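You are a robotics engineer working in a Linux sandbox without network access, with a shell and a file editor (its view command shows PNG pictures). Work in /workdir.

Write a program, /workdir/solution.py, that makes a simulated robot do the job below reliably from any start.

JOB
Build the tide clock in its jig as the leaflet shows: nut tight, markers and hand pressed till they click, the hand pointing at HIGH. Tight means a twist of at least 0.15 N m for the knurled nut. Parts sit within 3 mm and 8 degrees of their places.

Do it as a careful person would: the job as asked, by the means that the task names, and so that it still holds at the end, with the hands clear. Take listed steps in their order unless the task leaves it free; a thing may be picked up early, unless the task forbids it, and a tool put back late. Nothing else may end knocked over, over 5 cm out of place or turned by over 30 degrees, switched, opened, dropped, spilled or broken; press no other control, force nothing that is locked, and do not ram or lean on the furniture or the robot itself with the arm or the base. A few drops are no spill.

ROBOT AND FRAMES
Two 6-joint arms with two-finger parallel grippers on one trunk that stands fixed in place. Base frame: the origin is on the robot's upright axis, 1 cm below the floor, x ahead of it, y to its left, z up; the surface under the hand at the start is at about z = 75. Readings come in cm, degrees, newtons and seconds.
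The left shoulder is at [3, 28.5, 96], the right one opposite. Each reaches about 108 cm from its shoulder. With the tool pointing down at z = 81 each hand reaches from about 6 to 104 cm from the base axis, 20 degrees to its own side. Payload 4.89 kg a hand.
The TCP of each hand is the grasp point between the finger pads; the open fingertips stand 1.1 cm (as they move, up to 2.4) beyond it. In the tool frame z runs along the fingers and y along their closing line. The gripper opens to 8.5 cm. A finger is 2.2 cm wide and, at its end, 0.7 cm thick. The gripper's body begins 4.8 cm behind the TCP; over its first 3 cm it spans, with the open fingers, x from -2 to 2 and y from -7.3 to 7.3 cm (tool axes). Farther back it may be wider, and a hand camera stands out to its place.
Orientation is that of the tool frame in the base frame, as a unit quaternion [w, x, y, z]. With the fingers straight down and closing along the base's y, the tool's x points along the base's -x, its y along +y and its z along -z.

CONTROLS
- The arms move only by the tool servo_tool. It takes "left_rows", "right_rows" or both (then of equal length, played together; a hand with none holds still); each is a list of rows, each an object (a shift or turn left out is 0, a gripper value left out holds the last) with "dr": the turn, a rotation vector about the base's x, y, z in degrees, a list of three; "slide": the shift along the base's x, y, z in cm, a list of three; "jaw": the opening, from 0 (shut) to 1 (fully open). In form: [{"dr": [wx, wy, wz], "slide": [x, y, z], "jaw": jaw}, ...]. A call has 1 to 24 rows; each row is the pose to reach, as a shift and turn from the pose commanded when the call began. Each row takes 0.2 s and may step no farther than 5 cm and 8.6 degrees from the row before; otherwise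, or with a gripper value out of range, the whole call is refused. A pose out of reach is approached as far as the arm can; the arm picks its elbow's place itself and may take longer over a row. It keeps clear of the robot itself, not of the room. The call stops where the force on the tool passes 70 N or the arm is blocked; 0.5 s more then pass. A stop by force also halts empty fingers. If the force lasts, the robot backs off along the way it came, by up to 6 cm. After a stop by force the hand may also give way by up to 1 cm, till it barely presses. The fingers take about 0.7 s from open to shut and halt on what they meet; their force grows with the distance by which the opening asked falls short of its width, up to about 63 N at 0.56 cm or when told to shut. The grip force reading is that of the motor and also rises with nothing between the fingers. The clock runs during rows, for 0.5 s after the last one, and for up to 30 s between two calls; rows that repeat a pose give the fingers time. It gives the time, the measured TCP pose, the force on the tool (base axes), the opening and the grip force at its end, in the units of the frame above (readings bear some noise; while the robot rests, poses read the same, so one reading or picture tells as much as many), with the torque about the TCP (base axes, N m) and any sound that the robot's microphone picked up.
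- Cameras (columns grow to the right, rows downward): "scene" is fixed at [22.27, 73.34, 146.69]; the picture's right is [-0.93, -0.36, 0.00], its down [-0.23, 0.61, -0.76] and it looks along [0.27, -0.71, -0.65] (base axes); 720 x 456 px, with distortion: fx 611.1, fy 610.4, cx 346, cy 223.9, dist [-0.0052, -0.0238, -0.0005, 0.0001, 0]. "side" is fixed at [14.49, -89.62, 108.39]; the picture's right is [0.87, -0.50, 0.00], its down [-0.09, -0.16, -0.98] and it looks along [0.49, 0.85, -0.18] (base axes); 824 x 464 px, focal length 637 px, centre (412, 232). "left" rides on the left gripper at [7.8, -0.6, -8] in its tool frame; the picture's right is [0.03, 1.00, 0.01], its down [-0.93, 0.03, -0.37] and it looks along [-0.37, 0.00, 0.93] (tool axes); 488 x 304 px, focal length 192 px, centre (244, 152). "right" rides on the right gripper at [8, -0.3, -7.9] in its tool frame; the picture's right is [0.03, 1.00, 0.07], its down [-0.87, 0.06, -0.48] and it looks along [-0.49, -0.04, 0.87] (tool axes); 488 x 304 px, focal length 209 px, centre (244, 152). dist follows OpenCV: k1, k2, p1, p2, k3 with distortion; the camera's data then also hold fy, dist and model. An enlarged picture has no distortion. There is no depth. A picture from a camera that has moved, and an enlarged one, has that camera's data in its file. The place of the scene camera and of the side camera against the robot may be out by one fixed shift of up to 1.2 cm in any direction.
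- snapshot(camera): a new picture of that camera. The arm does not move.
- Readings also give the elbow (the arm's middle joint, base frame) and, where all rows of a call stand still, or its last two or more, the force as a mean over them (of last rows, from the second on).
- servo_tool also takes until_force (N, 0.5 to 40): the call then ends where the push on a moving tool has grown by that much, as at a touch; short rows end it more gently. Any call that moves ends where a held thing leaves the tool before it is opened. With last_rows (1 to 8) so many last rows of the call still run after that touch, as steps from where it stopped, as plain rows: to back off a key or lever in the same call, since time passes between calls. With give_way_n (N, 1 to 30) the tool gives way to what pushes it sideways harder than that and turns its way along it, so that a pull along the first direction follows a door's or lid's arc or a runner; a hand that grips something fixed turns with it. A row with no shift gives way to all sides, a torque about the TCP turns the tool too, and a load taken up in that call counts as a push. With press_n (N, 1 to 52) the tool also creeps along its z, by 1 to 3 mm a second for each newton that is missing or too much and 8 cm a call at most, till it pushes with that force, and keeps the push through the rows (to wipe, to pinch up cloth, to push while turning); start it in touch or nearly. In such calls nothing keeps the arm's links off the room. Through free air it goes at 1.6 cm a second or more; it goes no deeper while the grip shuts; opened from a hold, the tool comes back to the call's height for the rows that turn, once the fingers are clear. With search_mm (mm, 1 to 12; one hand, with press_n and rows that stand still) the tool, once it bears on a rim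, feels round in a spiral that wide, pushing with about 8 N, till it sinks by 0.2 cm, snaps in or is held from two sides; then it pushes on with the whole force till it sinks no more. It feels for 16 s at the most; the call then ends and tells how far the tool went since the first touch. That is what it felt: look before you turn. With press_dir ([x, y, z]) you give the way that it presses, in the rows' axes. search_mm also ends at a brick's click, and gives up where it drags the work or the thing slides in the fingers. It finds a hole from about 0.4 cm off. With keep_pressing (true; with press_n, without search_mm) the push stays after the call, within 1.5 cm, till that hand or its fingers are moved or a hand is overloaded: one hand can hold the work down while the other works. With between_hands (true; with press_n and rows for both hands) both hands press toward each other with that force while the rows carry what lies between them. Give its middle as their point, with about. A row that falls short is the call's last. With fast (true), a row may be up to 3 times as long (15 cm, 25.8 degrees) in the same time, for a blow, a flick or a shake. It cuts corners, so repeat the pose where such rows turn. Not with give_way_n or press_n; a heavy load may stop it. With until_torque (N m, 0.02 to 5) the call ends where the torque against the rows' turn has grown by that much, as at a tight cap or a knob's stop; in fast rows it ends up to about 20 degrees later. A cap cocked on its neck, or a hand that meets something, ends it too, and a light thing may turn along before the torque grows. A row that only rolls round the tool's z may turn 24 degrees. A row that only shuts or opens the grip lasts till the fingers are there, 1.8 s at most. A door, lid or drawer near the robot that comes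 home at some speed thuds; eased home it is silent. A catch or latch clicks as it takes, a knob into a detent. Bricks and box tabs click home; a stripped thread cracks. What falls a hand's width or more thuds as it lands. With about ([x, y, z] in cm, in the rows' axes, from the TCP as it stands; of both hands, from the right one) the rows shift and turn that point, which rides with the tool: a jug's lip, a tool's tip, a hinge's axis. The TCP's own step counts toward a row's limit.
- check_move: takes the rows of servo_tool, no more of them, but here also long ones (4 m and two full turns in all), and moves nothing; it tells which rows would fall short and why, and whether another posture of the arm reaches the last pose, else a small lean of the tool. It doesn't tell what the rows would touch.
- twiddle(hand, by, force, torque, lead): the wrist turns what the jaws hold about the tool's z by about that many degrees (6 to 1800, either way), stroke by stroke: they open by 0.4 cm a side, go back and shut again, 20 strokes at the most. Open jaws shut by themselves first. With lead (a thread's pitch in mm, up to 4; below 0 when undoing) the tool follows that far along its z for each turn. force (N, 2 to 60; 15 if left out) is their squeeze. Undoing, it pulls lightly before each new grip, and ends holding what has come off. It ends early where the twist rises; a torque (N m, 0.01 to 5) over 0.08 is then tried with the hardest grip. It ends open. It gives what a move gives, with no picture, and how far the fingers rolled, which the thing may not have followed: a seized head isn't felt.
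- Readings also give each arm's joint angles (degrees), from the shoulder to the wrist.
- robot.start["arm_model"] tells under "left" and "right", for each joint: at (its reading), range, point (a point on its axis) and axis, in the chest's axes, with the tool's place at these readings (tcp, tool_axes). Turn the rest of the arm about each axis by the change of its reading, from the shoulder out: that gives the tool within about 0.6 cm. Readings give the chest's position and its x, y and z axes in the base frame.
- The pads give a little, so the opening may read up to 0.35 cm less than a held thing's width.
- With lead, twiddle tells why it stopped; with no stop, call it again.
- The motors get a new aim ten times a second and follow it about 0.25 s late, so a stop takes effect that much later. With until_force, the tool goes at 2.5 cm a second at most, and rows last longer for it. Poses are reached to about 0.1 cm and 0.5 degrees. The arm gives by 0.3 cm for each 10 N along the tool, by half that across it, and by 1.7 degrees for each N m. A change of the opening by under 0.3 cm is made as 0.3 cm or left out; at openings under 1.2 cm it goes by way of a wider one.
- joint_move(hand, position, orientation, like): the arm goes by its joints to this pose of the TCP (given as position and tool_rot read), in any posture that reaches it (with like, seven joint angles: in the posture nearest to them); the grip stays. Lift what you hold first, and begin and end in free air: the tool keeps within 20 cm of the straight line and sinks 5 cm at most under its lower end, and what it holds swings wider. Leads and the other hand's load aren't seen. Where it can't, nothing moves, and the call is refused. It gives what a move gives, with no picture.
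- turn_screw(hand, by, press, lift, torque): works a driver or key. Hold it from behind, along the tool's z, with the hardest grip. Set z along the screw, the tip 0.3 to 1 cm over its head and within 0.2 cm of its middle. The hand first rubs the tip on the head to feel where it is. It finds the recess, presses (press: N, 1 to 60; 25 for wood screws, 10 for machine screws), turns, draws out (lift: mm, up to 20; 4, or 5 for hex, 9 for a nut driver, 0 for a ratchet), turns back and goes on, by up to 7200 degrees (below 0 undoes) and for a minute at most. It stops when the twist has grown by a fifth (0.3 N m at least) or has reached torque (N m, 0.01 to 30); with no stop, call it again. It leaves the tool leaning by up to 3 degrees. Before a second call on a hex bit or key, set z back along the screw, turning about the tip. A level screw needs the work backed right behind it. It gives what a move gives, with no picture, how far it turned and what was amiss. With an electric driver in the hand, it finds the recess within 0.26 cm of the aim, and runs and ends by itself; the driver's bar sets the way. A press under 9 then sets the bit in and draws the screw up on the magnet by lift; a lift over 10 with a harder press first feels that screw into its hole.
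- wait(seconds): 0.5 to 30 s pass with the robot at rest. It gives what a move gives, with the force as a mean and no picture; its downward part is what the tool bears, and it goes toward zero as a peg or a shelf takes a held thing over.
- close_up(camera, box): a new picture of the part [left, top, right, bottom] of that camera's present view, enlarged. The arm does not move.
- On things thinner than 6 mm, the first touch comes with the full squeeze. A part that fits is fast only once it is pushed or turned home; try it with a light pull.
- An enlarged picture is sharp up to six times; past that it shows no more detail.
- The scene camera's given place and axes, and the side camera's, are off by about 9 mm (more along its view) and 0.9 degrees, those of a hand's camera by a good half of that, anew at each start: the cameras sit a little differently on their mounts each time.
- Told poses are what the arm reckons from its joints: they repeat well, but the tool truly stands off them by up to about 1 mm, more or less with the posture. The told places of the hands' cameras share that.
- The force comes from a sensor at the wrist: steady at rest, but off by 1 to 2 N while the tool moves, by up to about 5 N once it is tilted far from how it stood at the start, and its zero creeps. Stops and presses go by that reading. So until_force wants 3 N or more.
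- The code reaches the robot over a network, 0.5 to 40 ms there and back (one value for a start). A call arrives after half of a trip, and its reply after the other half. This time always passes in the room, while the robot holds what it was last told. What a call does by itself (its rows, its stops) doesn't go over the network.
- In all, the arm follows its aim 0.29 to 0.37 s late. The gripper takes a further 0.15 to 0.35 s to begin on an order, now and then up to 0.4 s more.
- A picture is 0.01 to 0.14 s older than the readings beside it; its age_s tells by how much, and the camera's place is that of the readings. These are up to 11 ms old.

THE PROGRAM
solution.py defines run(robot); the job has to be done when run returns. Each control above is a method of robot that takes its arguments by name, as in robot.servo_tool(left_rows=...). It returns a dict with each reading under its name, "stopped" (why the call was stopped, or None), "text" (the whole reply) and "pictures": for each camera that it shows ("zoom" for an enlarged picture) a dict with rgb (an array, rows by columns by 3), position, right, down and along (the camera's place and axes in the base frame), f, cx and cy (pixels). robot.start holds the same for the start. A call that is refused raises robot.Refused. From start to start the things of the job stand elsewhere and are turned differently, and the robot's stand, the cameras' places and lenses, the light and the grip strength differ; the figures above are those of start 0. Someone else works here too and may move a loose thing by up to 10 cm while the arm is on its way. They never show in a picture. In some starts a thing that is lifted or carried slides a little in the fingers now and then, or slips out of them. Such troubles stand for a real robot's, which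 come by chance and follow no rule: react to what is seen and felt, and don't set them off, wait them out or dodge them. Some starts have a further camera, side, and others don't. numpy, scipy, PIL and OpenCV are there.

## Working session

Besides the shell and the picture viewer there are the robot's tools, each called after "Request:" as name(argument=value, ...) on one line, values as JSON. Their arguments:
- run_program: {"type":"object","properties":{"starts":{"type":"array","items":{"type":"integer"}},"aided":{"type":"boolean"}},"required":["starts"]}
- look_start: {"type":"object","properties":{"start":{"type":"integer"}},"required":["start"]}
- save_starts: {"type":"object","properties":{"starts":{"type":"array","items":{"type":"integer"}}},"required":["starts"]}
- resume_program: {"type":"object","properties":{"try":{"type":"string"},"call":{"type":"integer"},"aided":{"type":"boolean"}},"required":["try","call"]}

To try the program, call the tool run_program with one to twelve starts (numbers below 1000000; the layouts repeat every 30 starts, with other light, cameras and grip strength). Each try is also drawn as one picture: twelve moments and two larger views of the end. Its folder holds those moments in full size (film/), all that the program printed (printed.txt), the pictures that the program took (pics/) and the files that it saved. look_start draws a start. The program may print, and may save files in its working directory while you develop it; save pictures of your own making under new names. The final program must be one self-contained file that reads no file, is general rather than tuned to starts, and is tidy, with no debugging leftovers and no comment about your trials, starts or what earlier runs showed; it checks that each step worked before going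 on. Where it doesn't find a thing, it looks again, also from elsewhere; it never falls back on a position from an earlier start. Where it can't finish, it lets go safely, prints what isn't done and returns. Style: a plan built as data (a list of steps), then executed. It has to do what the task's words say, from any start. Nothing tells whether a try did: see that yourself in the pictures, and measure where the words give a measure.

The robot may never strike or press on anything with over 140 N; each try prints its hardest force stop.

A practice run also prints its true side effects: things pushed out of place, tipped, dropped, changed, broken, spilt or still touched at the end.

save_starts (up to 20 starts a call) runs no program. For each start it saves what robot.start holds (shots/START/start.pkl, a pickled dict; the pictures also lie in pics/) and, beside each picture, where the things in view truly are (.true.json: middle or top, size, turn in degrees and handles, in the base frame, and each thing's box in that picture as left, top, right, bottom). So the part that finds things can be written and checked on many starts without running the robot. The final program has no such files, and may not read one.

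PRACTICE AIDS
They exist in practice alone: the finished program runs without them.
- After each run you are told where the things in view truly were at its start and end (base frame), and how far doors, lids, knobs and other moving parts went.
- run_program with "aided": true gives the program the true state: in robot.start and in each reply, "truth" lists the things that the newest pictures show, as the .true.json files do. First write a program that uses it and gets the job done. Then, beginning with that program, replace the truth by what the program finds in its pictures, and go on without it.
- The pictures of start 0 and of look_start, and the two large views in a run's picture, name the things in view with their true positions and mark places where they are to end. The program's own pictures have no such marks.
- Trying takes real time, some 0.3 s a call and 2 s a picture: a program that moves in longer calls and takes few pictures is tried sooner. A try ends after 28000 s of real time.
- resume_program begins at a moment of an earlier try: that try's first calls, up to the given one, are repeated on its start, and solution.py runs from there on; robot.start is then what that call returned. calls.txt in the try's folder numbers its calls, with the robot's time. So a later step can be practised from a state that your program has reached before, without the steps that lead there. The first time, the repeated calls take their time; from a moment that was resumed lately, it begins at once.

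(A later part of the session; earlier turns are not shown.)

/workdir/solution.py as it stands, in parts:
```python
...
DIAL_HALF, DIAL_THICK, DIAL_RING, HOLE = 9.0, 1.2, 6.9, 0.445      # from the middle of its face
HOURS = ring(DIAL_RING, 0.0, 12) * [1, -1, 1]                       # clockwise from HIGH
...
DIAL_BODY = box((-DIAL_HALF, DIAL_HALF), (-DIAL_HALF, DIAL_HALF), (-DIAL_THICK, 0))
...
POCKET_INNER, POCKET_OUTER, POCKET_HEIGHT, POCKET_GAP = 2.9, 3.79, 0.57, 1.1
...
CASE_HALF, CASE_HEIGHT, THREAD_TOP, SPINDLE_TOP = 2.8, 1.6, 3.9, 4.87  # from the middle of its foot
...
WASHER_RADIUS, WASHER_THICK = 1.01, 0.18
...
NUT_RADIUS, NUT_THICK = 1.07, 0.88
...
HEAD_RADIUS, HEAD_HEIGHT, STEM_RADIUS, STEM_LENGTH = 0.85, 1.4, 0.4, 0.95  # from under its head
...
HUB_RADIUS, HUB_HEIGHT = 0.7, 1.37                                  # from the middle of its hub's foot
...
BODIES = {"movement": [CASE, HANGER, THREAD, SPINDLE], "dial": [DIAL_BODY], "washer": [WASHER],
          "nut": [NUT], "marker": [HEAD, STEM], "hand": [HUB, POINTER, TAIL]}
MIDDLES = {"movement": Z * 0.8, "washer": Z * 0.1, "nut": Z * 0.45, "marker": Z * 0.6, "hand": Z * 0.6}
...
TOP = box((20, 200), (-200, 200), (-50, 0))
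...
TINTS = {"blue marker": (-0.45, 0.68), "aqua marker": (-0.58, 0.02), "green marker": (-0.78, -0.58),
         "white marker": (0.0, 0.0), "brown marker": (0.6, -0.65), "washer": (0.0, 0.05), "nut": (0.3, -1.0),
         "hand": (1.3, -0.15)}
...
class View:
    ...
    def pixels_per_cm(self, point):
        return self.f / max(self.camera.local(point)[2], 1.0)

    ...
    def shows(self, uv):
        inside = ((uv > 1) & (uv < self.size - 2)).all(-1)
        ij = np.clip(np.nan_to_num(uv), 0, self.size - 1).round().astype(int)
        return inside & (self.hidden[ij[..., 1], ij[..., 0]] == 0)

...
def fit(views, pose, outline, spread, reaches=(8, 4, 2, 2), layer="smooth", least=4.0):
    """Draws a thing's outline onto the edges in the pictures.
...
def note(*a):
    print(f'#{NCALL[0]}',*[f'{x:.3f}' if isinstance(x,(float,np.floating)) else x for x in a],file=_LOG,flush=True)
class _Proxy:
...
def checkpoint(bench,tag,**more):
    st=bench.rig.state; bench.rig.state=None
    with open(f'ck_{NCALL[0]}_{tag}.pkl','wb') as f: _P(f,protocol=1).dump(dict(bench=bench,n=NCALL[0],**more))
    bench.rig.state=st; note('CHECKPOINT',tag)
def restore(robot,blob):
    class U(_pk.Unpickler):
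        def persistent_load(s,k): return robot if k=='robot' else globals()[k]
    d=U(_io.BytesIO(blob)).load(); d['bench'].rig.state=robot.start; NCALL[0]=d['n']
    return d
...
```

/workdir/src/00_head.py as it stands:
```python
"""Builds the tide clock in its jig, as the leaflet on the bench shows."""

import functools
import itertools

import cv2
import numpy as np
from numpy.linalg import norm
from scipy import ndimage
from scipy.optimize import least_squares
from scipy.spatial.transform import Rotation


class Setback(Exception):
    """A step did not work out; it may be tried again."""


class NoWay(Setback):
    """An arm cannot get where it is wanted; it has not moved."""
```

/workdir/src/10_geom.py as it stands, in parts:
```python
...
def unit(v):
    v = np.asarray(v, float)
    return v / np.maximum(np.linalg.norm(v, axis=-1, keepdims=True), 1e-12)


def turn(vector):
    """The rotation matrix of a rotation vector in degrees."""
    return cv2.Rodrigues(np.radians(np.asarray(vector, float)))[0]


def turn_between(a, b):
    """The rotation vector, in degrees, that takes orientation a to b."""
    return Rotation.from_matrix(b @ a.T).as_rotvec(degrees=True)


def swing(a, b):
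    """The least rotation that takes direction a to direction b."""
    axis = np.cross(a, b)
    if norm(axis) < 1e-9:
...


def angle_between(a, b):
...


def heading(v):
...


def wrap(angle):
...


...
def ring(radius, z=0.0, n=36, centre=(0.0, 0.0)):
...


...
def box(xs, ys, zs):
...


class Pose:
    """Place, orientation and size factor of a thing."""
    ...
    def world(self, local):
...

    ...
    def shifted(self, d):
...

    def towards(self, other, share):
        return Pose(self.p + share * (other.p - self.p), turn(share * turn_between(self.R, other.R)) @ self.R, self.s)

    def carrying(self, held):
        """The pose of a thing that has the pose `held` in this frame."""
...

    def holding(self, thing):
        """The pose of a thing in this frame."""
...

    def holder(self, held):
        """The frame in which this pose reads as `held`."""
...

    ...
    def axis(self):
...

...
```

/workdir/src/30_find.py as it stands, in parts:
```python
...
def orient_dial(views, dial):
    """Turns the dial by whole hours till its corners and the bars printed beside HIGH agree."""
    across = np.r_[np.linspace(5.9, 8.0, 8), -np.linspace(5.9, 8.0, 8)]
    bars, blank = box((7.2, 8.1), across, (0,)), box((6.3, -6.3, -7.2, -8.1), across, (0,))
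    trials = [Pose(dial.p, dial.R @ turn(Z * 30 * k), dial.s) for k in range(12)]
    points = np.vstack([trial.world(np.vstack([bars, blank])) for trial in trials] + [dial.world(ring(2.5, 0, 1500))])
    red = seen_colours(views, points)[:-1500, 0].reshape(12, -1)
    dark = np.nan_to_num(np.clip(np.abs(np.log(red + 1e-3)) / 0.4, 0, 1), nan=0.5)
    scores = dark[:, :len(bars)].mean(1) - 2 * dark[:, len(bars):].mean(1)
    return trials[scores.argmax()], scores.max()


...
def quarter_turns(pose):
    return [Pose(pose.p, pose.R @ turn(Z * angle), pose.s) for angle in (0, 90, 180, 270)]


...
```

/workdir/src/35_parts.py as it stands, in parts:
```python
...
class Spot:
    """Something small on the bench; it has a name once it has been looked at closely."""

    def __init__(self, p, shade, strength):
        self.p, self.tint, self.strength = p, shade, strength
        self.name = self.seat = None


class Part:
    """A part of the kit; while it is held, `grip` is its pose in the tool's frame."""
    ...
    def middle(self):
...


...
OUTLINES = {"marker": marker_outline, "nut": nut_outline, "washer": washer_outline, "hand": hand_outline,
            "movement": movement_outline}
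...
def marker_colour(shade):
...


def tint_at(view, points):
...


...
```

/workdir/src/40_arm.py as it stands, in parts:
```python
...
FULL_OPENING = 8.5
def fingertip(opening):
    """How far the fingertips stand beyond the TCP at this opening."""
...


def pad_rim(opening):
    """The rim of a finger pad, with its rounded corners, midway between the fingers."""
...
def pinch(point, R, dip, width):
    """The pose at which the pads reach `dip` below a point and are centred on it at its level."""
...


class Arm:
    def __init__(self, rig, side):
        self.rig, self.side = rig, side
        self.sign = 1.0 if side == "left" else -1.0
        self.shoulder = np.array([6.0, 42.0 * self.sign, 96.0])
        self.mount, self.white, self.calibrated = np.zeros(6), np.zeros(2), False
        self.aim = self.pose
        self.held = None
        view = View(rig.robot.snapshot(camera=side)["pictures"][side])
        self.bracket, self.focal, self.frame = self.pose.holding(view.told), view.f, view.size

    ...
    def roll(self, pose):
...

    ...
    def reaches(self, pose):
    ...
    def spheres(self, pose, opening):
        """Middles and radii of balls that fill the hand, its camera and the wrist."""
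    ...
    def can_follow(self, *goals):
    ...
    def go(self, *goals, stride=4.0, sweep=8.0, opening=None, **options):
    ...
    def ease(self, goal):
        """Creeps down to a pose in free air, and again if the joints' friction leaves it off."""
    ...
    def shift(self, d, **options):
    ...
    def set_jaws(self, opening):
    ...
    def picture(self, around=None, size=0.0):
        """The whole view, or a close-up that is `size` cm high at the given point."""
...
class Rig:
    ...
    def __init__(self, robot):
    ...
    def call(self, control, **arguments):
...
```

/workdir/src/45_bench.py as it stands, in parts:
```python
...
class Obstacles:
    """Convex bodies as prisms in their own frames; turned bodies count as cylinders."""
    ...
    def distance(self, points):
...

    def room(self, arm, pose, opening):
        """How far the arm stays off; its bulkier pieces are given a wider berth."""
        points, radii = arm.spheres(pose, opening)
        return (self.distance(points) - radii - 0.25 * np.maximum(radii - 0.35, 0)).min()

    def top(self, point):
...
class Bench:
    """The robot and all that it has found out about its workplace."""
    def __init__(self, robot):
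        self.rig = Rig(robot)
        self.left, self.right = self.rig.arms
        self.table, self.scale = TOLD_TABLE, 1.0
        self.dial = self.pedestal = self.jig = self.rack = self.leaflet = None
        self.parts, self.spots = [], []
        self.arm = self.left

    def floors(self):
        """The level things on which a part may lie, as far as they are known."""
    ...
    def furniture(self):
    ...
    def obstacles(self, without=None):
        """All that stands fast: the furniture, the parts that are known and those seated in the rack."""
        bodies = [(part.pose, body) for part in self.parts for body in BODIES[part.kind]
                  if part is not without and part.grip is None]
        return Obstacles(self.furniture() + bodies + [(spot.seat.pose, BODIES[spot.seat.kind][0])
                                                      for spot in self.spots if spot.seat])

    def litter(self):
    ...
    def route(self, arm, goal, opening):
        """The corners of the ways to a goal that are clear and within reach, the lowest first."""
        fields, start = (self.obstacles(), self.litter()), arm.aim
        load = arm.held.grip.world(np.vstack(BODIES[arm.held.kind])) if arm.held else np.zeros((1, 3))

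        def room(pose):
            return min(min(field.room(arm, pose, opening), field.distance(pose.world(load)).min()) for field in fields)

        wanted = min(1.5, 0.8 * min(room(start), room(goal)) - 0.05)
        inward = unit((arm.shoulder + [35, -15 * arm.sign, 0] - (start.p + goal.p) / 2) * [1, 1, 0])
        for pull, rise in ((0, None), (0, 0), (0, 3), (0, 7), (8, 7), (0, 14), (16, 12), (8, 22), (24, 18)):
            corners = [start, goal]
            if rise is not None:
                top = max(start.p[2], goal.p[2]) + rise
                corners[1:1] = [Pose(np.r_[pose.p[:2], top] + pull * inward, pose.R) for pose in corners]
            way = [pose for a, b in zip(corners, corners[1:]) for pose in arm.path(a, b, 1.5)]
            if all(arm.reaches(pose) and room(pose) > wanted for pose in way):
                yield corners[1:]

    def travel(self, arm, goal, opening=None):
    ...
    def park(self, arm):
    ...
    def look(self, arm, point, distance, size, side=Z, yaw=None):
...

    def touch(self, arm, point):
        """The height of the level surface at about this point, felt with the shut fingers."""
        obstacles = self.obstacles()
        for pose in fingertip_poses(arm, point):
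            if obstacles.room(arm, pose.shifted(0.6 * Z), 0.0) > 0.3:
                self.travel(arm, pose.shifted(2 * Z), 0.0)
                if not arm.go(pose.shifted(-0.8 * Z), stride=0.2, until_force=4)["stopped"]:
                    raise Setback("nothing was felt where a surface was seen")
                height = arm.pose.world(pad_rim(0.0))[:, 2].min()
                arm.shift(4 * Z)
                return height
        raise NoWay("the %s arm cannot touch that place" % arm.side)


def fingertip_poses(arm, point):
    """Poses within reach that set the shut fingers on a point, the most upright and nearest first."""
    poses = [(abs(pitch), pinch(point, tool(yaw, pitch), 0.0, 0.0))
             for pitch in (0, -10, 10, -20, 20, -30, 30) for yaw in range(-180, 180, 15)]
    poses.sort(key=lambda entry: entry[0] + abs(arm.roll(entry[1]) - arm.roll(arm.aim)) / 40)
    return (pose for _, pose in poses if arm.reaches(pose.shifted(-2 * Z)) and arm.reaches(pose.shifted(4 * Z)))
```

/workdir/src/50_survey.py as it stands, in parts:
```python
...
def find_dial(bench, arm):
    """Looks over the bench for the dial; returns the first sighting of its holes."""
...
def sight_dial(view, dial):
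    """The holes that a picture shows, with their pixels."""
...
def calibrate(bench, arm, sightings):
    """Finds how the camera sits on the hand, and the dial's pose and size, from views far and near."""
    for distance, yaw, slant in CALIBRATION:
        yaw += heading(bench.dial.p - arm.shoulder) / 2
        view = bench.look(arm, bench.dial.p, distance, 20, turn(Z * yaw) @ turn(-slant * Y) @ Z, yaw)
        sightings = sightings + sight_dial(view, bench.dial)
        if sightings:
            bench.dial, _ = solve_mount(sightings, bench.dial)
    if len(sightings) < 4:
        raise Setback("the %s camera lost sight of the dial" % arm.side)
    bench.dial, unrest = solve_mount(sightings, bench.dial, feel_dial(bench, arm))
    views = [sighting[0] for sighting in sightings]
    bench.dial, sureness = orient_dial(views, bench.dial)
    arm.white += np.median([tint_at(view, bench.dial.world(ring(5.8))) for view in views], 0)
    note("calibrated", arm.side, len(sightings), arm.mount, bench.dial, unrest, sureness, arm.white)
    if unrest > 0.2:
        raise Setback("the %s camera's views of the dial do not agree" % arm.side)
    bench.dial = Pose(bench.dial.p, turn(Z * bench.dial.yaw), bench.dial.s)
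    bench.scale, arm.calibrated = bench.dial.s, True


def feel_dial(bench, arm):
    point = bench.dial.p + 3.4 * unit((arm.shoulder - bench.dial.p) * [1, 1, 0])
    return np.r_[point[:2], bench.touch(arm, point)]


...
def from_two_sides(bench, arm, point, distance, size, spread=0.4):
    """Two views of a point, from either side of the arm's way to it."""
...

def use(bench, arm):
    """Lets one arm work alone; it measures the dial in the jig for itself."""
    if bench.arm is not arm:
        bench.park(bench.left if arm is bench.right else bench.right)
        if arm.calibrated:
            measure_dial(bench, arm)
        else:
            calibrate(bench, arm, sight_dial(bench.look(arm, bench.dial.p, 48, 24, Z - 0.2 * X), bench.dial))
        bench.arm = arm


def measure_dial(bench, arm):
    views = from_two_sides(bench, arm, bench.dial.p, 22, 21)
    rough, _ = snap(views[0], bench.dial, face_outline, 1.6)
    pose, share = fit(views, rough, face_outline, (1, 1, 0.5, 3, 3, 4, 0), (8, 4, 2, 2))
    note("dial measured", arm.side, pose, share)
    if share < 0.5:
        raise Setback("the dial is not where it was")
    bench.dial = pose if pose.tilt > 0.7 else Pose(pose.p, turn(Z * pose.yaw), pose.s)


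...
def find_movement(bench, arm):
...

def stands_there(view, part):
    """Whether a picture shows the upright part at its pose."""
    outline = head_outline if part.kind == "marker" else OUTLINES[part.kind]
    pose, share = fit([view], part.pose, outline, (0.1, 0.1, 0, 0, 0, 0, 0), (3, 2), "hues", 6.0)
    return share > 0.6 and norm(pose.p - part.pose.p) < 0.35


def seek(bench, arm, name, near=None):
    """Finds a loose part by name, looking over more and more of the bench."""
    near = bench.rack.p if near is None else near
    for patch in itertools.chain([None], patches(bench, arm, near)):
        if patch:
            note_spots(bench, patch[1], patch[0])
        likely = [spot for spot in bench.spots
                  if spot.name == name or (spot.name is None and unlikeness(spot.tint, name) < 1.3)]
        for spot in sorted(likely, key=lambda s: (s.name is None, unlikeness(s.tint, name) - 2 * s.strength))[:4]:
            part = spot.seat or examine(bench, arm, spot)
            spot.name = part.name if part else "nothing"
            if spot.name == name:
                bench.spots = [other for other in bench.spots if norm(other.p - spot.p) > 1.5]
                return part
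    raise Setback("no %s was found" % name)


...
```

```bash
cd /workdir && python - <<'EOF'
import re
p='src/45_bench.py';s=open(p).read()
s=s.replace('''    def room(self, arm, pose, opening):
        """How far the arm stays off; its bulkier pieces are given a wider berth."""
        points, radii = arm.spheres(pose, opening)
        return (self.distance(points) - radii - 0.25 * np.maximum(radii - 0.35, 0)).min()
''','''    def gaps(self, arm, pose, opening):
        """How far each piece of the arm stays off; the bulkier ones are given a wider berth."""
        points, radii = arm.spheres(pose, opening)
        return self.distance(points) - radii - 0.25 * np.maximum(radii - 0.35, 0)

    def room(self, arm, pose, opening):
        return self.gaps(arm, pose, opening).min()

    def crowding(self, arm, pose, opening):
        """How tight a pose is that is come to from above; infinite where it cannot be had."""
        if not (arm.reaches(pose) and arm.reaches(pose.shifted(4 * Z))):
            return np.inf
        gaps = self.gaps(arm, pose.shifted(0.25 * Z), opening)
        return np.exp(-2 * gaps).sum() if gaps.min() > 0.1 else np.inf
''')
s=s.replace('''        return Obstacles(self.furniture() + bodies + [(spot.seat.pose, BODIES[spot.seat.kind][0])
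                                                      for spot in self.spots if spot.seat])
''','''        bodies += [(spot.seat.pose, BODIES[spot.seat.kind][0]) for spot in self.spots if spot.seat]
        return Obstacles(bodies + [(pose, body) for pose, body in self.furniture() if body is not without])
''')
a=s.index('        wanted = min(1.5, 0.8');b=s.index('        inward = unit(')
s=s[:a]+'''        ends = [(end, room(end)) for end in (start, goal)]

        def wanted(pose):
            return min(1.5, *(spare - 0.2 * abs(spare) - 0.05 + 0.15 * norm(pose.p - end.p)
                              + 0.02 * norm(turn_between(pose.R, end.R)) for end, spare in ends))

'''+s[b:]
s=s.replace('room(pose) > wanted for','room(pose) > wanted(pose) for')
a=s.index('    def touch(self');b=s.index('def fingertip_poses')
s=s[:a]+'''    def touch(self, arm, point, part=None):
        """Sets the shut fingers on what lies at about this point; returns the height of its top."""
        obstacles = self.obstacles(part)
        for pose in fingertip_poses(arm, point):
            if obstacles.room(arm, pose.shifted(0.6 * Z), 0.0) > 0.5:
                self.travel(arm, pose.shifted(2.2 * Z), 0.0)
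                if not arm.go(pose.shifted(-0.8 * Z), stride=0.2, until_force=4)["stopped"]:
                    raise Setback("nothing was felt where something should be")
                return arm.pose.world(pad_rim(0.0))[:, 2].min()
        raise NoWay("the %s arm cannot touch that place" % arm.side)


'''+s[b:]
open(p,'w').write(s)
p='src/50_survey.py';s=open(p).read()
s=s.replace('''    return np.r_[point[:2], bench.touch(arm, point)]
''','''    point[2] = bench.touch(arm, point)
    arm.shift(4 * Z)
    return point
''')
s=s.replace('''    bench.dial = Pose(bench.dial.p, turn(Z * bench.dial.yaw), bench.dial.s)
    bench.scale,''','''    bench.dial = arm.dial = Pose(bench.dial.p, turn(Z * bench.dial.yaw), bench.dial.s)
    bench.scale,''')
a=s.index('def use(');b=s.index('def measure_dial')
s=s[:a]+'''def use(bench, arm):
    """Lets one arm work alone, by its own measure of the dial."""
    bench.park(bench.left if arm is bench.right else bench.right)
    bench.arm = arm
    if not arm.calibrated:
        calibrate(bench, arm, sight_dial(bench.look(arm, bench.dial.p, 48, 24, Z - 0.2 * X), bench.dial))
    elif not arm.dial:
        measure_dial(bench, arm)
    bench.dial = arm.dial


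'''+s[b:]
s=s.replace("    bench.dial = pose if pose.tilt > 0.7","    bench.dial = arm.dial = pose if pose.tilt > 0.7")
s=s.replace('''                bench.spots = [other for other in bench.spots if norm(other.p - spot.p) > 1.5]
''','''                bench.spots = [other for other in bench.spots if norm(other.p - spot.p) > 1.5]
                bench.parts.append(part)
''')
open(p,'w').write(s)
p='src/40_arm.py';s=open(p).read()
s=s.replace("        self.held = None\n","        self.held = self.dial = None\n")
open(p,'w').write(s)
p='src/10_geom.py';s=open(p).read()
s=s.replace('''    def towards(''','''    def spun(self, angle):
        return Pose(self.p, self.R @ turn(Z * angle), self.s)

    def towards(''')
open(p,'w').write(s)
p='src/30_find.py';s=open(p).read()
s=s.replace("[Pose(pose.p, pose.R @ turn(Z * angle), pose.s) for angle in (0, 90, 180, 270)]","[pose.spun(angle) for angle in (0, 90, 180, 270)]")
s=s.replace("[Pose(dial.p, dial.R @ turn(Z * 30 * k), dial.s) for k in range(12)]","[dial.spun(30 * k) for k in range(12)]")
open(p,'w').write(s)
EOF
cat > src/60_handle.py <<'EOF'
# ---------------------------------------------------------------- taking parts and putting them down

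Handling = collections.namedtuple("Handling", [
    "level",    # the height on the part at which it is gripped
    "dip",      # how far the pads reach below that
    "width",
    "entry",    # the height over its seat at which it may first touch
    "enough"])  # and that from which it finds its seat by itself
HANDLING = {"movement": Handling(1.2, 0.42, 2 * CASE_HALF, POCKET_HEIGHT, 0.3),
            "washer": Handling(0.09, 0.3, 2 * WASHER_RADIUS, 2.07, 0.65),
            "nut": Handling(0.45, 0.25, 2 * NUT_RADIUS, 1.17, 0.3),
            "marker": Handling(0.5, 0.3, 2 * HEAD_RADIUS, STEM_LENGTH, 0.68),
            "hand": Handling(0.75, 0.42, 2 * HUB_RADIUS, 0.84, 0.5)}
PITCHES = (0, -15, 15, -30, 30, -38, -44, 45, 52, 60)
PROBES = np.vstack([np.zeros(3), ring(0.22, 0, 6), ring(0.45, 0, 10)])

Grasp = collections.namedtuple("Grasp", "cost arm pose opening square")


def pinches(part, floor):
    """Tool poses that grip a part, and whether each holds it square to its axis."""
    level, dip, width = HANDLING[part.kind][:3]
    point, tilt = part.pose.world(Z * level), part.pose.tilt
    lying = 30 < tilt < 150
    dip = min(dip if tilt < 30 else 0.72, point[2] - floor + 0.08)
    first = heading(part.pose.axis) if lying else part.pose.yaw
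    for yaw in range(0, 360, 90 if part.kind == "movement" else 15):
        is_square = not lying or yaw % 180 == 0
        for pitch in PITCHES[:None if tilt > 30 and is_square else 5]:
            pose = pinch(point, tool(first + yaw, pitch), dip, width)
            if not is_square:
                span = (part.pose.world(np.vstack(BODIES[part.kind])) - point) @ pose.R[:, 1]
                pose = pose.shifted(pose.R[:, 1] * (span.max() + span.min()) / 2)
                yield pose, np.ptp(span), False
                continue
            if tilt > 30:
                ahead = unit(pose.axis * [1, 1, 0]) * (pitch != 0)
                pose = pose.shifted(-ahead * max(0.0, ((pose.world(pad_rim(width)) - point) @ ahead).max() - 0.82))
            yield pose, width * part.pose.s, True


def grasps(bench, part):
    """All ways to take a part, the easiest first."""
    obstacles, litter, found = bench.obstacles(part), bench.litter(), []
    floor = Obstacles(bench.floors()).top(part.middle + 0.3 * Z)
    for (pose, width, is_square), arm in itertools.product(pinches(part, floor), bench.rig.arms):
        for play in (1.1, 0.6):
            opening = min(width + play, FULL_OPENING)
            cost = obstacles.crowding(arm, pose, opening)
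            if cost < np.inf:
                cost += (25 * max(0.0, 0.3 - litter.room(arm, pose, opening)) - 10 * play + abs(arm.roll(pose)) / 60
                         + (part.pose.tilt < 30) * angle_between(pose.axis, -Z) + 60 * (arm is not bench.arm))
                found.append(Grasp(cost, arm, pose, opening, is_square))
                break
    return sorted(found, key=lambda grasp: grasp.cost)


def pad_clearance(bench, part, pose):
    """How much higher than at its seat a part has to stay for the pads to clear the dial."""
    if part.kind == "movement":
        return -np.inf
    return bench.dial.p[2] + 0.08 - pose.world(pad_rim(HANDLING[part.kind].width))[:, 2].min()


def best_spin(bench, arm, part, grip, seat):
    """The cost of the easiest way to bring a part, so gripped, to its seat, and its turn about the seat's axis."""
    handling, obstacles, found = HANDLING[part.kind], bench.obstacles(part), [(np.inf, 0)]
    lift = max(0.0, pad_clearance(bench, part, seat.holder(grip)))
    if lift < handling.enough and angle_between(grip.axis, -Z) < (4 if part.kind == "nut" else 64):
        for spin in (0,) if part.kind in ("movement", "hand") else range(0, 360, 15):
            pose = seat.spun(spin).holder(grip).shifted(lift * Z)
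            found.append((obstacles.crowding(arm, pose, handling.width + 0.9) + abs(arm.roll(pose)) / 60, spin))
    return min(found)


def direct_grasp(bench, part, seat):
    """The easiest grasp with which a part can be set straight into its seat, or None."""
    costs = ((grasp.cost + best_spin(bench, grasp.arm, part, grasp.pose.holding(part.pose), seat)[0], grasp)
             for grasp in grasps(bench, part) if grasp.square)
    fitting = list(itertools.islice((entry for entry in costs if entry[0] < np.inf), 6))
    return min(fitting, key=lambda entry: entry[0])[1] if fitting else None


def take(bench, part, grasp):
    arm, pose = grasp.arm, grasp.pose
    use(bench, arm)
    note("take", part.name, part.pose, arm.side, pose, grasp.cost, grasp.opening, grasp.square)
    bench.travel(arm, pose.shifted((5.0 if part.kind == "movement" else 3.0) * Z), grasp.opening)
    if angle_between(arm.pose.carrying(arm.camera).p - part.middle, Z) < 45:
        view = arm.picture(part.middle, 4 + 1.6 * HANDLING[part.kind].width)
        if not stands_there(view, part, 0.4):
            raise Setback("the %s is no longer where it was" % part.name)
    if arm.go(pose, stride=0.25, until_force=4)["stopped"]:
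        if arm.pose.p[2] > pose.p[2] + 0.3:
            raise Setback("the fingers met something beside the %s" % part.name)
        arm.shift(0.08 * Z)
    width = HANDLING[part.kind].width * bench.scale
    arm.set_jaws(width - 0.5)
    note("gripped", arm.opening, width)
    if not -0.35 < arm.opening - width < (0.2 if grasp.square else FULL_OPENING):
        raise Setback("the %s was not gripped" % part.name)
    grip = arm.pose.holding(part.pose)
    if grasp.square:
        across = max(grip.R.T[:2], key=lambda side: abs(side[1])) if part.kind == "movement" else None
        R = swing(grip.axis, grip.axis * [1, 0, 1]) if across is None else swing(across, across * Y)
        grip = Pose(grip.world(MIDDLES[part.kind]) * [1, 0, 1] - grip.s * R @ grip.R @ MIDDLES[part.kind],
                    R @ grip.R, grip.s)
    arm.held, part.grip = part, grip
    carry(bench.rig, {arm: grip}, arm.aim.carrying(grip).shifted(3.2 * Z), stride=0.5)


def glide(start, goals, stride):
    """Evenly spaced poses from a start through the goals."""
    poses = []
    for a, b in zip((start,) + goals, goals):
        count = int(max(norm(b.p - a.p) / stride, norm(turn_between(a.R, b.R)) / 4)) + 1
        poses += [a.towards(b, (k + 1) / count) for k in range(count)]
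    return poses


def carry(rig, grips, *goals, stride=0.2):
    """Moves a thing that one or two hands hold; returns the force that acts on them together."""
    arm, grip = next(iter(grips.items()))
    poses = glide(arm.aim.carrying(grip), goals, stride) + [goals[-1]]
    if rig.play({arm: [pose.holder(grip) for pose in poses] for arm, grip in grips.items()})["stopped"]:
        raise Setback("a part was lost or stopped while it was carried")
    return sum(arm.force for arm in grips)


def regauge(arm):
    """Measures how the part sits between the fingers."""
    part = arm.held
    size = {"movement": 12, "hand": 11}.get(part.kind, 6)
    view = arm.picture(arm.pose.carrying(part.grip).world(MIDDLES[part.kind]), size)
    view.told = arm.bracket
    outline, spread = OUTLINES[part.kind], (0.15, 0.03, 0.15, 1, 6, 6 if part.kind == "hand" else 1, 0)
    grip, share = fit([view], part.grip, outline, spread, (10, 5, 3, 2), "hues")
    note("regauge", part.name, grip.p - part.grip.p, turn_between(part.grip.R, grip.R), share, arm.opening)


def feel_in(rig, grips, seat, entry, enough, lowest):
    """Lowers a carried thing onto its seat, giving way sideways and trying round about where it stands on a rim."""
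    arm, grip = next(iter(grips.items()))
    for probe in PROBES:
        goal, height, push, stalls = seat.shifted(probe), entry, np.zeros(3), 0
        unloaded = carry(rig, grips, goal.shifted((entry + 0.35) * Z))
        while height > lowest if push[2] < 4 else norm(push[:2]) > 1.5 and stalls < 3:
            if push[2] < 4:
                height = max(lowest, height - 0.35)
            else:
                stalls += 1
            if norm(push[:2]) > 1.5:
                goal = goal.shifted(np.clip(push * [1, 1, 0] / 50, -0.1, 0.1))
            push = carry(rig, grips, goal.shifted(height * Z)) - unloaded
        left = arm.pose.carrying(grip).p[2] - seat.p[2]
        note("felt", probe, goal.p - seat.p, left, height, push)
        if left < enough:
            return True
        carry(rig, grips, goal.shifted((entry + 0.6) * Z), stride=0.5)
    return False


def let_go(arm):
    part = arm.held
    part.pose = arm.pose.carrying(part.grip)
    arm.go(Pose(np.r_[arm.aim.p[:2], max(arm.aim.p[2], arm.pose.p[2])], arm.aim.R))
    arm.set_jaws(arm.opening + 0.9)
    arm.held = part.grip = None
    arm.shift((5.0 if part.kind == "movement" else 3.2) * Z, stride=0.8)


def free_places(bench):
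    """Clear places on the bench, the roomiest first."""
    places = Pose(np.r_[bench.jig.p[:2], bench.table], bench.jig.R).world(box(range(-18, 4, 2), range(-38, 32, 2), (0,)))
    room = np.min([field.distance(places + Z) for field in (bench.obstacles(TOP), bench.litter())], 0)
    chosen = []
    for k in np.argsort(0.05 * norm(places - bench.jig.p, axis=1) - np.minimum(room, 8.0)):
        if room[k] > 3.0 and all(norm(places[k] - other) > 7 for other in chosen):
            chosen.append(places[k])
    return chosen


def resting_poses(bench, arm):
    """Tool poses that lay the held part down at a clear place: a marker on its side, all else upright."""
    part, obstacles = arm.held, bench.obstacles()
    body = np.vstack([part.grip.world(np.vstack(BODIES[part.kind])), pad_rim(arm.opening)])
    tilt = 86.0 if part.kind == "marker" else 0.0
    pitch = min(range(-38, 61, 2), key=lambda pitch: abs(angle_between(tool(0, pitch) @ part.grip.axis, Z) - tilt)
                + abs(pitch) / 5)
    for place in free_places(bench):
        poses = [Pose(np.r_[(place - R @ part.grip.p)[:2], bench.table - (body @ R[2]).min()], R)
                 for R in (tool(yaw, pitch) for yaw in range(0, 360, 30))]
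        costs = [obstacles.crowding(arm, pose, arm.opening + 0.9) + abs(arm.roll(pose)) / 60 for pose in poses]
        yield from (poses[k] for k in np.argsort(costs) if costs[k] < np.inf)


def lay_down(bench, arm, seat=None):
    """Puts the held part on the bench, if possible so that it can be taken to the given seat from there."""
    part = arm.held
    poses = list(itertools.islice(resting_poses(bench, arm), 40))
    if not poses:
        raise NoWay("there is no place to lay the %s down" % part.name)
    handy = (pose for pose in poses if seat and direct_grasp(bench, Part(part.kind, pose.carrying(part.grip)), seat))
    pose = next(handy, poses[0])
    note("lay down", part.name, pose.carrying(part.grip))
    bench.travel(arm, pose.shifted(2.5 * Z))
    arm.go(pose.shifted(-0.6 * Z), stride=0.25, until_force=4)
    let_go(arm)
    forget(bench, part)


def forget(bench, part):
    """Keeps of a loose part only about where it should be."""
    bench.parts.remove(part)
    bench.last_seen = part.middle
    if part.name in TINTS:
        level = Obstacles(bench.floors()).top(part.middle + Z) + 0.7
        bench.spots.append(Spot(np.r_[part.middle[:2], level], np.array(TINTS[part.name]), 9.0, part.name))


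def fetch(bench, name, place):
    """Takes up a part so that it can go to its place; lays it down anew where that needs another grip."""
    for _ in range(4):
        part = find_movement(bench, bench.arm) if name == "movement" else seek(bench, bench.arm, name)
        grasp = direct_grasp(bench, part, bench.seat(place))
        if grasp:
            take(bench, part, grasp)
            return part
        ways = grasps(bench, part)
        if not ways:
            raise Setback("there is no room to grip the %s" % name)
        take(bench, part, min(ways, key=lambda way: way.cost + 30 * (not way.square)
                              + abs(angle_between(way.pose.axis, -part.pose.axis) - 70)))
        lay_down(bench, bench.arm, bench.seat(place))
    raise Setback("no grip was found with which the %s can be fitted" % name)


def bring(bench, name, place):
    """Fetches a part and lowers it onto its seat; it is still held afterwards."""
    part = fetch(bench, name, place)
    arm, handling = bench.arm, HANDLING[part.kind]
    for _ in range(2):
        cost, spin = best_spin(bench, arm, part, part.grip, bench.seat(place))
        if cost == np.inf:
            break
        seat = bench.seat(place).spun(spin)
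        note("bring", name, seat.holder(part.grip), cost)
        bench.travel(arm, seat.holder(part.grip).shifted((handling.entry + 2.2) * Z))
        regauge(arm)
        pose = seat.holder(part.grip)
        arm.ease(pose.shifted((handling.entry + 0.6) * Z))
        lowest = max(-0.25, pad_clearance(bench, part, pose))
        if feel_in(bench.rig, {arm: part.grip}, seat, handling.entry, handling.enough, lowest):
            return part
    raise Setback("the %s did not go into its place" % name)


EOF
cat > src/65_dial.py <<'EOF'
# ---------------------------------------------------------------- carrying the dial between both hands

SPREAD = 7.0                                # the fingers' opening along the dial's edge
SQUEEZE = 11.0                              # newtons
DIAL_ENTRY = SPINDLE_TOP - CASE_HEIGHT
# How far a hand leans outward, and how high over the dial's underside its fingers' corners bear.
STANCES = ((12, -0.25), (4, -0.25), (25, 0.35), (40, 0.4), (55, 0.45), (10, 0.8))


def edge_grip(scale, side, facing, lean, level):
    """The dial's pose in the frame of a hand that bears on one edge, its camera facing in (1) or out (-1)."""
    R = turn(Y * lean) @ tool(90 - 90 * facing)
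    corner = R @ [0.75 * facing, 0, fingertip(SPREAD) - 0.35]
    hand = Pose(np.array([scale * DIAL_HALF + 0.35, 0, level - scale * DIAL_THICK]) - corner, R)
    return hand.holding(Pose(np.zeros(3), turn(-Z * side), scale))


def inward(grip):
    """The direction from a hand to the dial's middle, in the tool's frame."""
    return unit(grip.p - grip.axis * (grip.p @ grip.axis))


def apart(grips, gap):
    return {arm: grip.shifted(gap * inward(grip)) for arm, grip in grips.items()}


def dial_ways(bench, start, goal):
    """The corners of the dial's way over the spindle, turning either way round."""
    top = max(start.p[2] + 2.0, goal.p[2] + 2.0, bench.jig.world(Z * (SPINDLE_TOP + DIAL_THICK))[2] + 1.8)
    angle = wrap(goal.yaw - start.yaw)
    for whole in (angle, angle - 360 * np.sign(angle))[:1 + (abs(angle) > 150)]:
        yield tuple(Pose(np.r_[start.towards(goal, t).p[:2], top], turn(Z * (start.yaw + t * whole)), start.s)
                    for t in (0, 0.5, 1))


def dial_plans(bench, start, goal):
    """Grips for both hands with the way on which they can carry the dial, the surest first."""
    obstacles, plans = bench.obstacles(DIAL_BODY), []
    for way, side in itertools.product(dial_ways(bench, start, goal), (0, 90, 180, 270)):
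        stations, options = [start.shifted(5 * Z)] + glide(start, (start,) + way + (goal,), 4.0), {}
        for arm in bench.rig.arms:
            options[arm] = []
            for (rank, stance), facing in itertools.product(enumerate(STANCES), (1, -1)):
                grip = edge_grip(start.s, side + 90 - 90 * arm.sign, facing, *stance)
                poses = [station.holder(grip) for station in stations]
                wide = [station.holder(grip.shifted(1.2 * inward(grip))) for station in (start, goal)]
                if (all(map(arm.reaches, poses + wide)) and np.abs(np.diff([arm.roll(p) for p in poses])).max() < 90
                        and all(obstacles.room(arm, pose, SPREAD) > 0.1 for pose in wide + poses)):
                    options[arm].append((rank, grip, poses))
        crossing = max(abs(wrap(station.yaw + side - 90)) for station in stations)
        for left, right in itertools.product(*options.values()):
            plans.append((left[0] + right[0] + (crossing / 60) ** 2, way, left, right))
    for cost, way, left, right in sorted(plans, key=lambda plan: plan[0]):
        if bench.rig.can_follow({bench.left: left[2], bench.right: right[2]}):
            note("dial plan", cost, left[0], right[0], left[2][0], right[2][0])
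            yield {bench.left: left[1], bench.right: right[1]}, way


def squeeze(rig, grips, dial, unloaded):
    """Moves the hands together or apart till they hold the dial firmly; returns the new grips."""
    for _ in range(12):
        force = np.mean([(unloaded[arm] - arm.pose.R.T @ arm.force) @ inward(grip) for arm, grip in grips.items()])
        note("squeeze", force)
        if abs(force - SQUEEZE) < 2.5:
            return grips
        grips = apart(grips, np.clip((force - SQUEEZE) / 35, -0.2, 0.2))
        rig.play({arm: [dial.holder(grip)] * 2 for arm, grip in grips.items()})
    raise Setback("the dial is not between the hands")


def dial_in_view(arm, expected):
    """The dial's pose as the camera of a hand at its edge sees it."""
    pose, share = fit([arm.picture()], expected, face_outline, (0.3, 0.3, 0.1, 1, 1, 2, 0), (8, 4, 2, 2))
    note("dial in view", pose.p - expected.p, turn_between(expected.R, pose.R), share)
    if share < 0.5:
        raise Setback("the dial is not where it should be")
    return pose


def move_dial(bench, grips, way, goal, entry):
    """Takes the dial between both hands and sets it down at the goal, or else back where it was."""
    rig, start = bench.rig, bench.dial
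    for arm, grip in apart(grips, 1.2).items():
        bench.travel(arm, start.holder(grip).shifted(5 * Z), SPREAD)
    seen = dial_in_view(bench.left, start)
    if norm(seen.p - start.p) > 0.4:
        raise Setback("the dial has been moved")
    if rig.play({arm: glide(arm.aim, (start.holder(grip),), 0.4) for arm, grip in apart(grips, 1.2).items()},
                until_force=5)["stopped"]:
        raise Setback("the fingers met something beside the dial")
    unloaded = {arm: arm.pose.R.T @ arm.force for arm in grips}
    bench.left.dial = bench.right.dial = None
    try:
        rig.play({arm: glide(arm.aim, (start.holder(grip),), 0.25) for arm, grip in grips.items()})
        grips = squeeze(rig, grips, start, unloaded)
        for corner in way:
            carry(rig, grips, corner, stride=0.8)
            grips = squeeze(rig, grips, corner, unloaded)
        seen = dial_in_view(bench.left, way[-1])
        grips = {arm: arm.aim.holding(seen) for arm in grips}
        bench.dial = goal
        if not feel_in(rig, grips, goal, entry, 0.4, -0.3):
            bench.dial = start
            carry(rig, grips, *way[::-1], stride=0.8)
            feel_in(rig, grips, start, 0.5, np.inf, -0.3)
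            raise Setback("the dial did not go into its place")
    finally:
        outward = {arm: -1.3 * arm.aim.R @ inward(grip) for arm, grip in grips.items()}
        rig.play({arm: glide(arm.aim, (arm.aim.shifted(d), arm.aim.shifted(d + 6 * Z)), 0.5) for arm, d in outward.items()})


EOF
cat > src/70_job.py <<'EOF'
# ---------------------------------------------------------------- the steps of the job

NUT_START, NUT_TORQUE, THREAD_PITCH = 0.9, 0.25, 1.0   # cm over the dial's face, N m, mm
HAND_SEAT = 1.23
HARDEST_PRESS = 62.0
ATTEMPTS = 5


def fit_movement(bench):
    part = bring(bench, "movement", None)
    let_go(bench.arm)
    views = from_two_sides(bench, bench.arm, bench.jig.p + 2 * Z, 22, 13)
    part.pose, share = fit(views, part.pose, movement_outline, (0.3, 0.3, 0.3, 3, 3, 3, 0), (8, 4, 2, 2), "hues")
    off = bench.jig.holding(part.pose)
    note("movement sits", off, share)
    if share < 0.4 or norm(off.p) > 0.3 or norm(turn_between(np.eye(3), off.R)) > 4:
        raise Setback("the movement does not sit in the jig's pocket")
    part.fitted = True


def fit_dial(bench):
    seat = Pose(bench.jig.world(Z * (CASE_HEIGHT + DIAL_THICK)), bench.jig.R, bench.scale)
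    seat.p[:2] = (seat.p[:2] + bench.parts[0].pose.world(Z * THREAD_TOP)[:2]) / 2
    for _ in range(4):
        bench.park(bench.right)
        bench.arm = bench.left
        try:
            measure_dial(bench, bench.left)
        except Setback:
            find_dial(bench, bench.left)
            measure_dial(bench, bench.left)
        dial = bench.dial
        note("dial off", seat.holding(dial))
        if norm(dial.p - seat.p) < 0.3 and norm(turn_between(dial.R, seat.R)) < 2.5:
            return
        plan = next(dial_plans(bench, dial, seat), None)
        if plan:
            move_dial(bench, *plan, seat, DIAL_ENTRY)
        else:
            turn_dial(bench, seat)
    raise Setback("the dial does not lie in the jig")


def turn_dial(bench, seat):
    """Turns the dial where it lies, so that the hands can carry it the rest of the way in one go."""
    angle = wrap(seat.yaw - bench.dial.yaw)
    for step in sorted(range(-135, 136, 15), key=lambda step: abs(wrap(angle - step)) + 0.9 * abs(step)):
        turned = bench.dial.spun(step)
        plan = next(dial_plans(bench, bench.dial, turned), None)
        if plan and any(dial_plans(bench, turned, seat)):
            return move_dial(bench, *plan, turned, 0.5)
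    raise Setback("the hands cannot both get at the dial")


def fit_washer(bench):
    part = bring(bench, "washer", np.zeros(3))
    let_go(bench.arm)
    part.pose = bench.seat(np.zeros(3))
    if not stands_there(bench.look(bench.arm, part.middle, 19, 6, Z - 0.3 * X), part, 0.4):
        raise Setback("the washer does not lie on the dial")
    part.fitted = True


def fit_nut(bench):
    part = waiting(bench, "nut") or bring(bench, "nut", Z * NUT_START)
    arm, height = bench.arm, NUT_START
    for _ in range(7):
        if not arm.held:
            grip = pinch(bench.dial.world(Z * (height + 0.5)), arm.aim.R, 0.25, 2 * NUT_RADIUS)
            arm.go(grip, stride=0.25, until_force=5)
        upright = arm.aim
        reply = bench.rig.call("twiddle", hand=arm.side, by=1800, force=20, torque=NUT_TORQUE, lead=THREAD_PITCH)
        arm.aim, arm.held, part.grip = arm.pose, None, None
        arm.go(upright)
        height = max(WASHER_THICK, height - 0.25)
        if "torque asked" in str(reply["stopped"]):
            break
    else:
        raise Setback("the nut does not come tight")
    arm.shift(3.5 * Z, stride=0.8)
    part.pose = bench.seat(Z * WASHER_THICK)
    bench.left.dial = bench.right.dial = None
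    measure_dial(bench, arm)
    if not stands_there(arm.picture(part.middle, 6), part):
        raise Setback("the nut is not down on the washer")
    part.fitted = True


def waiting(bench, name):
    """The part of this name that stands at its seat and is not yet made fast, if there is one."""
    return next((part for part in bench.parts if part.name == name and not part.fitted), None)


def push_till_click(rig, arm, clicks, most):
    """Presses down harder and harder till a click has been heard, and eases off again."""
    start = arm.pose
    unloaded = arm.force[2] - 25 * (start.p[2] - arm.aim.p[2])
    while rig.clicks == clicks and arm.force[2] - unloaded < most and start.p[2] - arm.pose.p[2] < 1.0:
        if arm.shift(-0.3 * Z)["stopped"]:
            break
    arm.go(Pose(np.r_[arm.aim.p[:2], arm.pose.p[2]], arm.aim.R), stride=0.8)
    return rig.clicks > clicks


def press_home(bench, part, height, clicks):
    """Presses on a part that stands in its seat with the shut fingers, unless it has clicked already."""
    arm, top = bench.arm, part.pose.world(Z * height)
    if bench.rig.clicks == clicks:
        felt = bench.touch(arm, top, part)
        note("proud", felt - top[2])
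        clicked = push_till_click(bench.rig, arm, clicks, HARDEST_PRESS)
        note("pressed", arm.pose.world(pad_rim(0.0))[:, 2].min() - top[2])
        arm.shift(3 * Z)
        if not clicked:
            raise Setback("the %s did not click" % part.name)
    part.fitted = True


def fit_marker(bench, hour, colour):
    clicks, part = bench.rig.clicks, waiting(bench, colour + " marker")
    if not part:
        part = bring(bench, colour + " marker", HOURS[hour])
        let_go(bench.arm)
        part.pose = bench.seat(HOURS[hour])
    press_home(bench, part, HEAD_HEIGHT, clicks)


def fit_hand(bench):
    clicks, part = bench.rig.clicks, waiting(bench, "hand")
    if not part:
        part = bring(bench, "hand", Z * HAND_SEAT)
        push_till_click(bench.rig, bench.arm, clicks, 25.0)
        let_go(bench.arm)
        part.pose = bench.seat(Z * HAND_SEAT)
    press_home(bench, part, HUB_HEIGHT, clicks)


def inspect(bench, markers):
    """Checks in a last look that every marker and the hand are as the leaflet shows."""
    view = bench.look(bench.arm, bench.dial.p, 26, 20, Z - 0.1 * X)
    for hour, colour in markers:
        if marker_colour(tint_at(view, bench.dial.world(HOURS[hour] + ring(0.5, 1.3, 12)))) != colour:
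            raise Setback("the marker at %d o'clock is not %s" % (hour or 12, colour))
    hand, share = fit([view], bench.seat(Z * HAND_SEAT), hand_outline, (0.1, 0.1, 0, 0, 0, 8, 0), (8, 4, 2), "hues")
    note("hand", bench.dial.holding(hand), share)
    if share < 0.5 or abs(wrap(hand.yaw - bench.dial.yaw)) > 7:
        raise Setback("the hand does not point at HIGH")


def recover(bench):
    """Frees the hands after a setback and drops what is no longer sure."""
    for arm in bench.rig.arms:
        part = arm.held
        if part and arm.opening > HANDLING[part.kind].width * bench.scale - 0.35:
            arm.shift(Z * np.clip(bench.table + 12 - arm.pose.p[2], 0, 4), stride=0.8)
            lay_down(bench, arm)
            continue
        if part:
            part.pose = arm.pose.carrying(part.grip)
            arm.held = part.grip = None
        if arm.pose.p[2] < bench.table + 12:
            arm.set_jaws(arm.opening + 0.6)
            arm.shift(4 * Z, stride=0.8)
    for part in [part for part in bench.parts if not part.fitted]:
        forget(bench, part)


def assembly(marker_steps):
    """The leaflet's steps as (what is done, how, further arguments)."""
    markers = [marker for step in marker_steps for marker in step]
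    return ([("set the movement into the jig", fit_movement, ()),
             ("lay the dial over the movement", fit_dial, ()),
             ("look over the small parts", look_over_parts, ()),
             ("put the washer on", fit_washer, ()),
             ("screw the nut tight", fit_nut, ())]
            + [("press the %s marker in at %d o'clock" % (colour, hour or 12), fit_marker, (hour, colour))
               for hour, colour in markers]
            + [("press the hand on, pointing at HIGH", fit_hand, ()),
               ("check the finished clock", inspect, (markers,))])


def persist(bench, title, action, arguments):
    """Carries out one step, trying again after setbacks."""
    for attempts_left in reversed(range(ATTEMPTS)):
        try:
            return action(bench, *arguments)
        except (Setback, bench.rig.robot.Refused) as setback:
            print("%s: %s" % (title, setback))
            note("SETBACK", title, setback)
            recover(bench)
            if not attempts_left:
                raise Setback(setback) from None


EOF
cat > dev/full.py <<'EOF'
_BLOB=None
def run(robot):
    robot=_Proxy(robot);k0=0
    try:
        if _BLOB:
            import base64;d=restore(robot,base64.b64decode(_BLOB));b,steps,k0=d['bench'],d['steps'],d.get('k',0)
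        else:
            b=Bench(robot);steps=persist(b,'stock',take_stock,());note(steps)
        for k,step in enumerate(assembly(steps)):
            if k<k0: continue
            if k>=globals().get('_STOP',99): break
            checkpoint(b,str(k),steps=steps,k=k);note('STEP',step[0])
            persist(b,*step)
        else: print('DONE');note('DONE')
        for a in b.rig.arms: b.park(a)
    except Exception: note(_tb.format_exc()); print(_tb.format_exc()[-400:])
EOF
sed -i 's/^import functools/import collections\nimport functools/' src/00_head.py
python - <<'EOF'
p='/workdir/src/35_parts.py';s=open(p).read()
s=s.replace('''    def __init__(self, p, shade, strength):
        self.p, self.tint, self.strength = p, shade, strength
        self.name = self.seat = None''','''    def __init__(self, p, shade, strength, name=None):
        self.p, self.tint, self.strength = p, shade, strength
        self.name, self.seat = name, None''')
open(p,'w').write(s)
p='/workdir/src/45_bench.py';s=open(p).read()
s=s.replace('''        self.arm = self.left

''','''        self.arm, self.last_seen = self.left, None

    def seat(self, place):
        """The pose of a part at a place on the dial, or with no place in the jig's pocket."""
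        return self.jig if place is None else Pose(self.dial.world(place), self.dial.R, self.scale)

''')
open(p,'w').write(s)
p='/workdir/src/50_survey.py';s=open(p).read()
s=s.replace('''def stands_there(view, part):
    """Whether a picture shows the upright part at its pose."""
    outline = head_outline if part.kind == "marker" else OUTLINES[part.kind]
    pose, share = fit([view], part.pose, outline, (0.1, 0.1, 0, 0, 0, 0, 0), (3, 2), "hues", 6.0)
    return share > 0.6 and norm(pose.p - part.pose.p) < 0.35''','''def stands_there(view, part, least=0.6):
    """Whether a picture shows at least this share of the part's outline at its pose."""
    outline = head_outline if part.kind == "marker" else OUTLINES[part.kind]
    reach = max(3, round(0.2 * view.pixels_per_cm(part.pose.p)))
    pose, share = fit([view], part.pose, outline, (0.1, 0.1, 0, 0, 0, 0, 0), (reach, 3, 2), "hues", 6.0)
    note("stands", part.name, pose.p - part.pose.p, share)
    return share > least and norm(pose.p - part.pose.p) < 0.35''')
s=s.replace('''def seek(bench, arm, name, near=None):
    """Finds a loose part by name, looking over more and more of the bench."""
    near = bench.rack.p if near is None else near
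''','''def seek(bench, arm, name):
    """Finds a loose part by name, looking over more and more of the bench."""
    near, bench.last_seen = bench.rack.p if bench.last_seen is None else bench.last_seen, None
''')
open(p,'w').write(s)
EOF
cat > dev/res.sh <<'EOF'
#!/bin/bash
# res.sh RUNDIR K [STOP] [extra dev files]: build a program that resumes at step K
cd /workdir; f=$(ls runs/$1/ck_*_$2.pkl | tail -1); dev/build.sh trace full "${@:4}" >/dev/null
echo "_BLOB='$(base64 -w0 $f)'" >> solution.py; echo "_STOP=${3:-99}" >> solution.py; echo $f
EOF
cat > dev/l.sh <<'EOF'
#!/bin/bash
# l.sh RUN : the notes of a run without call lines
grep -vE '^#[0-9]+   \. ' /workdir/runs/$1*/log.txt | grep -v CHECKPOINT | cut -c1-${2:-200}
EOF
chmod +x dev/*.sh; dev/build.sh trace full
```

```text
2055 solution.py
```

Request:
run_program(starts=[0])

```text
start 0: the program ran to its end; ended at 96 s after 84 calls; force stops 0; side effects: none; picture: runs/014_start0/film.png
truly, at the start (base frame, cm): clock movement middle [39.4, 19.2, 77.3], turned 13.0 degrees; tide dial middle [58.3, 31.4, 79.7], turned -14.0 degrees; dial washer middle [55.5, -9.3, 76.4], turned -176.0 degrees; sea glass marker middle [58.5, -22.4, 76.7], turned -84.0 degrees; sea glass marker middle [51.9, -21.8, 76.2], turned 117.0 degrees; sea glass marker middle [64.5, -29.4, 75.8], turned -3.0 degrees; sea glass marker middle [64.3, -14.8, 76.7], turned -51.0 degrees; sea glass marker middle [68.7, -15.6, 76.7], turned -166.0 degrees; sea glass marker middle [69.1, -4.2, 75.8], turned 69.0 degrees; sea glass marker middle [56.2, -15.4, 76.2], turned 2.0 degrees; sea glass marker middle [67.2, -24.0, 76.7], turned -150.0 degrees; sea glass marker middle [69.4, -11.4, 76.7], turned 20.0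 degrees; sea glass marker middle [68.0, -19.8, 76.7], turned -25.0 degrees; sea glass marker middle [60.7, -9.9, 76.7], turned -138.0 degrees; sea glass marker middle [63.6, -19.0, 76.7], turned 121.0 degrees; knurled nut middle [41.9, -2.0, 75.4], turned 170.0 degrees
truly, at the end (base frame, cm): clock movement middle [61.0, 8.1, 78.5], turned -88.0 degrees; tide dial middle [58.3, 31.4, 79.7], turned -14.0 degrees; dial washer middle [55.5, -9.3, 76.4], turned -176.0 degrees; sea glass marker middle [58.5, -22.4, 76.7], turned -84.0 degrees; sea glass marker middle [51.9, -21.8, 76.2], turned 117.0 degrees; sea glass marker middle [64.5, -29.4, 75.8], turned -3.0 degrees; sea glass marker middle [64.3, -14.8, 76.7], turned -51.0 degrees; sea glass marker middle [68.7, -15.6, 76.7], turned -166.0 degrees; sea glass marker middle [69.1, -4.2, 75.8], turned 69.0 degrees; sea glass marker middle [56.2, -15.4, 76.2], turned 2.0 degrees; sea glass marker middle [67.2, -24.0, 76.7], turned -150.0 degrees; sea glass marker middle [69.4, -11.4, 76.7], turned 20.0 degrees; sea glass marker middle [68.0, -19.8, 76.7], turned -25.0 degrees; sea glass marker middle [60.7, -9.9, 76.7], turned -138.0 degrees; sea glass marker middle [63.6, -19.0, 76.7], turned 121.0 degrees; knurled nut middle [41.9, -2.0, 75.4], turned 170.0 degrees
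~~^^^^^^^^^
  File "solution.py", line 1983, in persist
    return action(bench, *arguments)
  File "solution.py", line 1833, in fit_dial
    plan = next(dial_plans(bench, dial, seat), None)
  File "solution.py", line 1740, in dial_plans
    if bench.rig.can_follow({bench.left: left[2], bench.right: right[2]}):
       ^^^^^^^^^^^^^^^^^^^^
AttributeError: 'Rig' object has no attribute 'can_follow'
```

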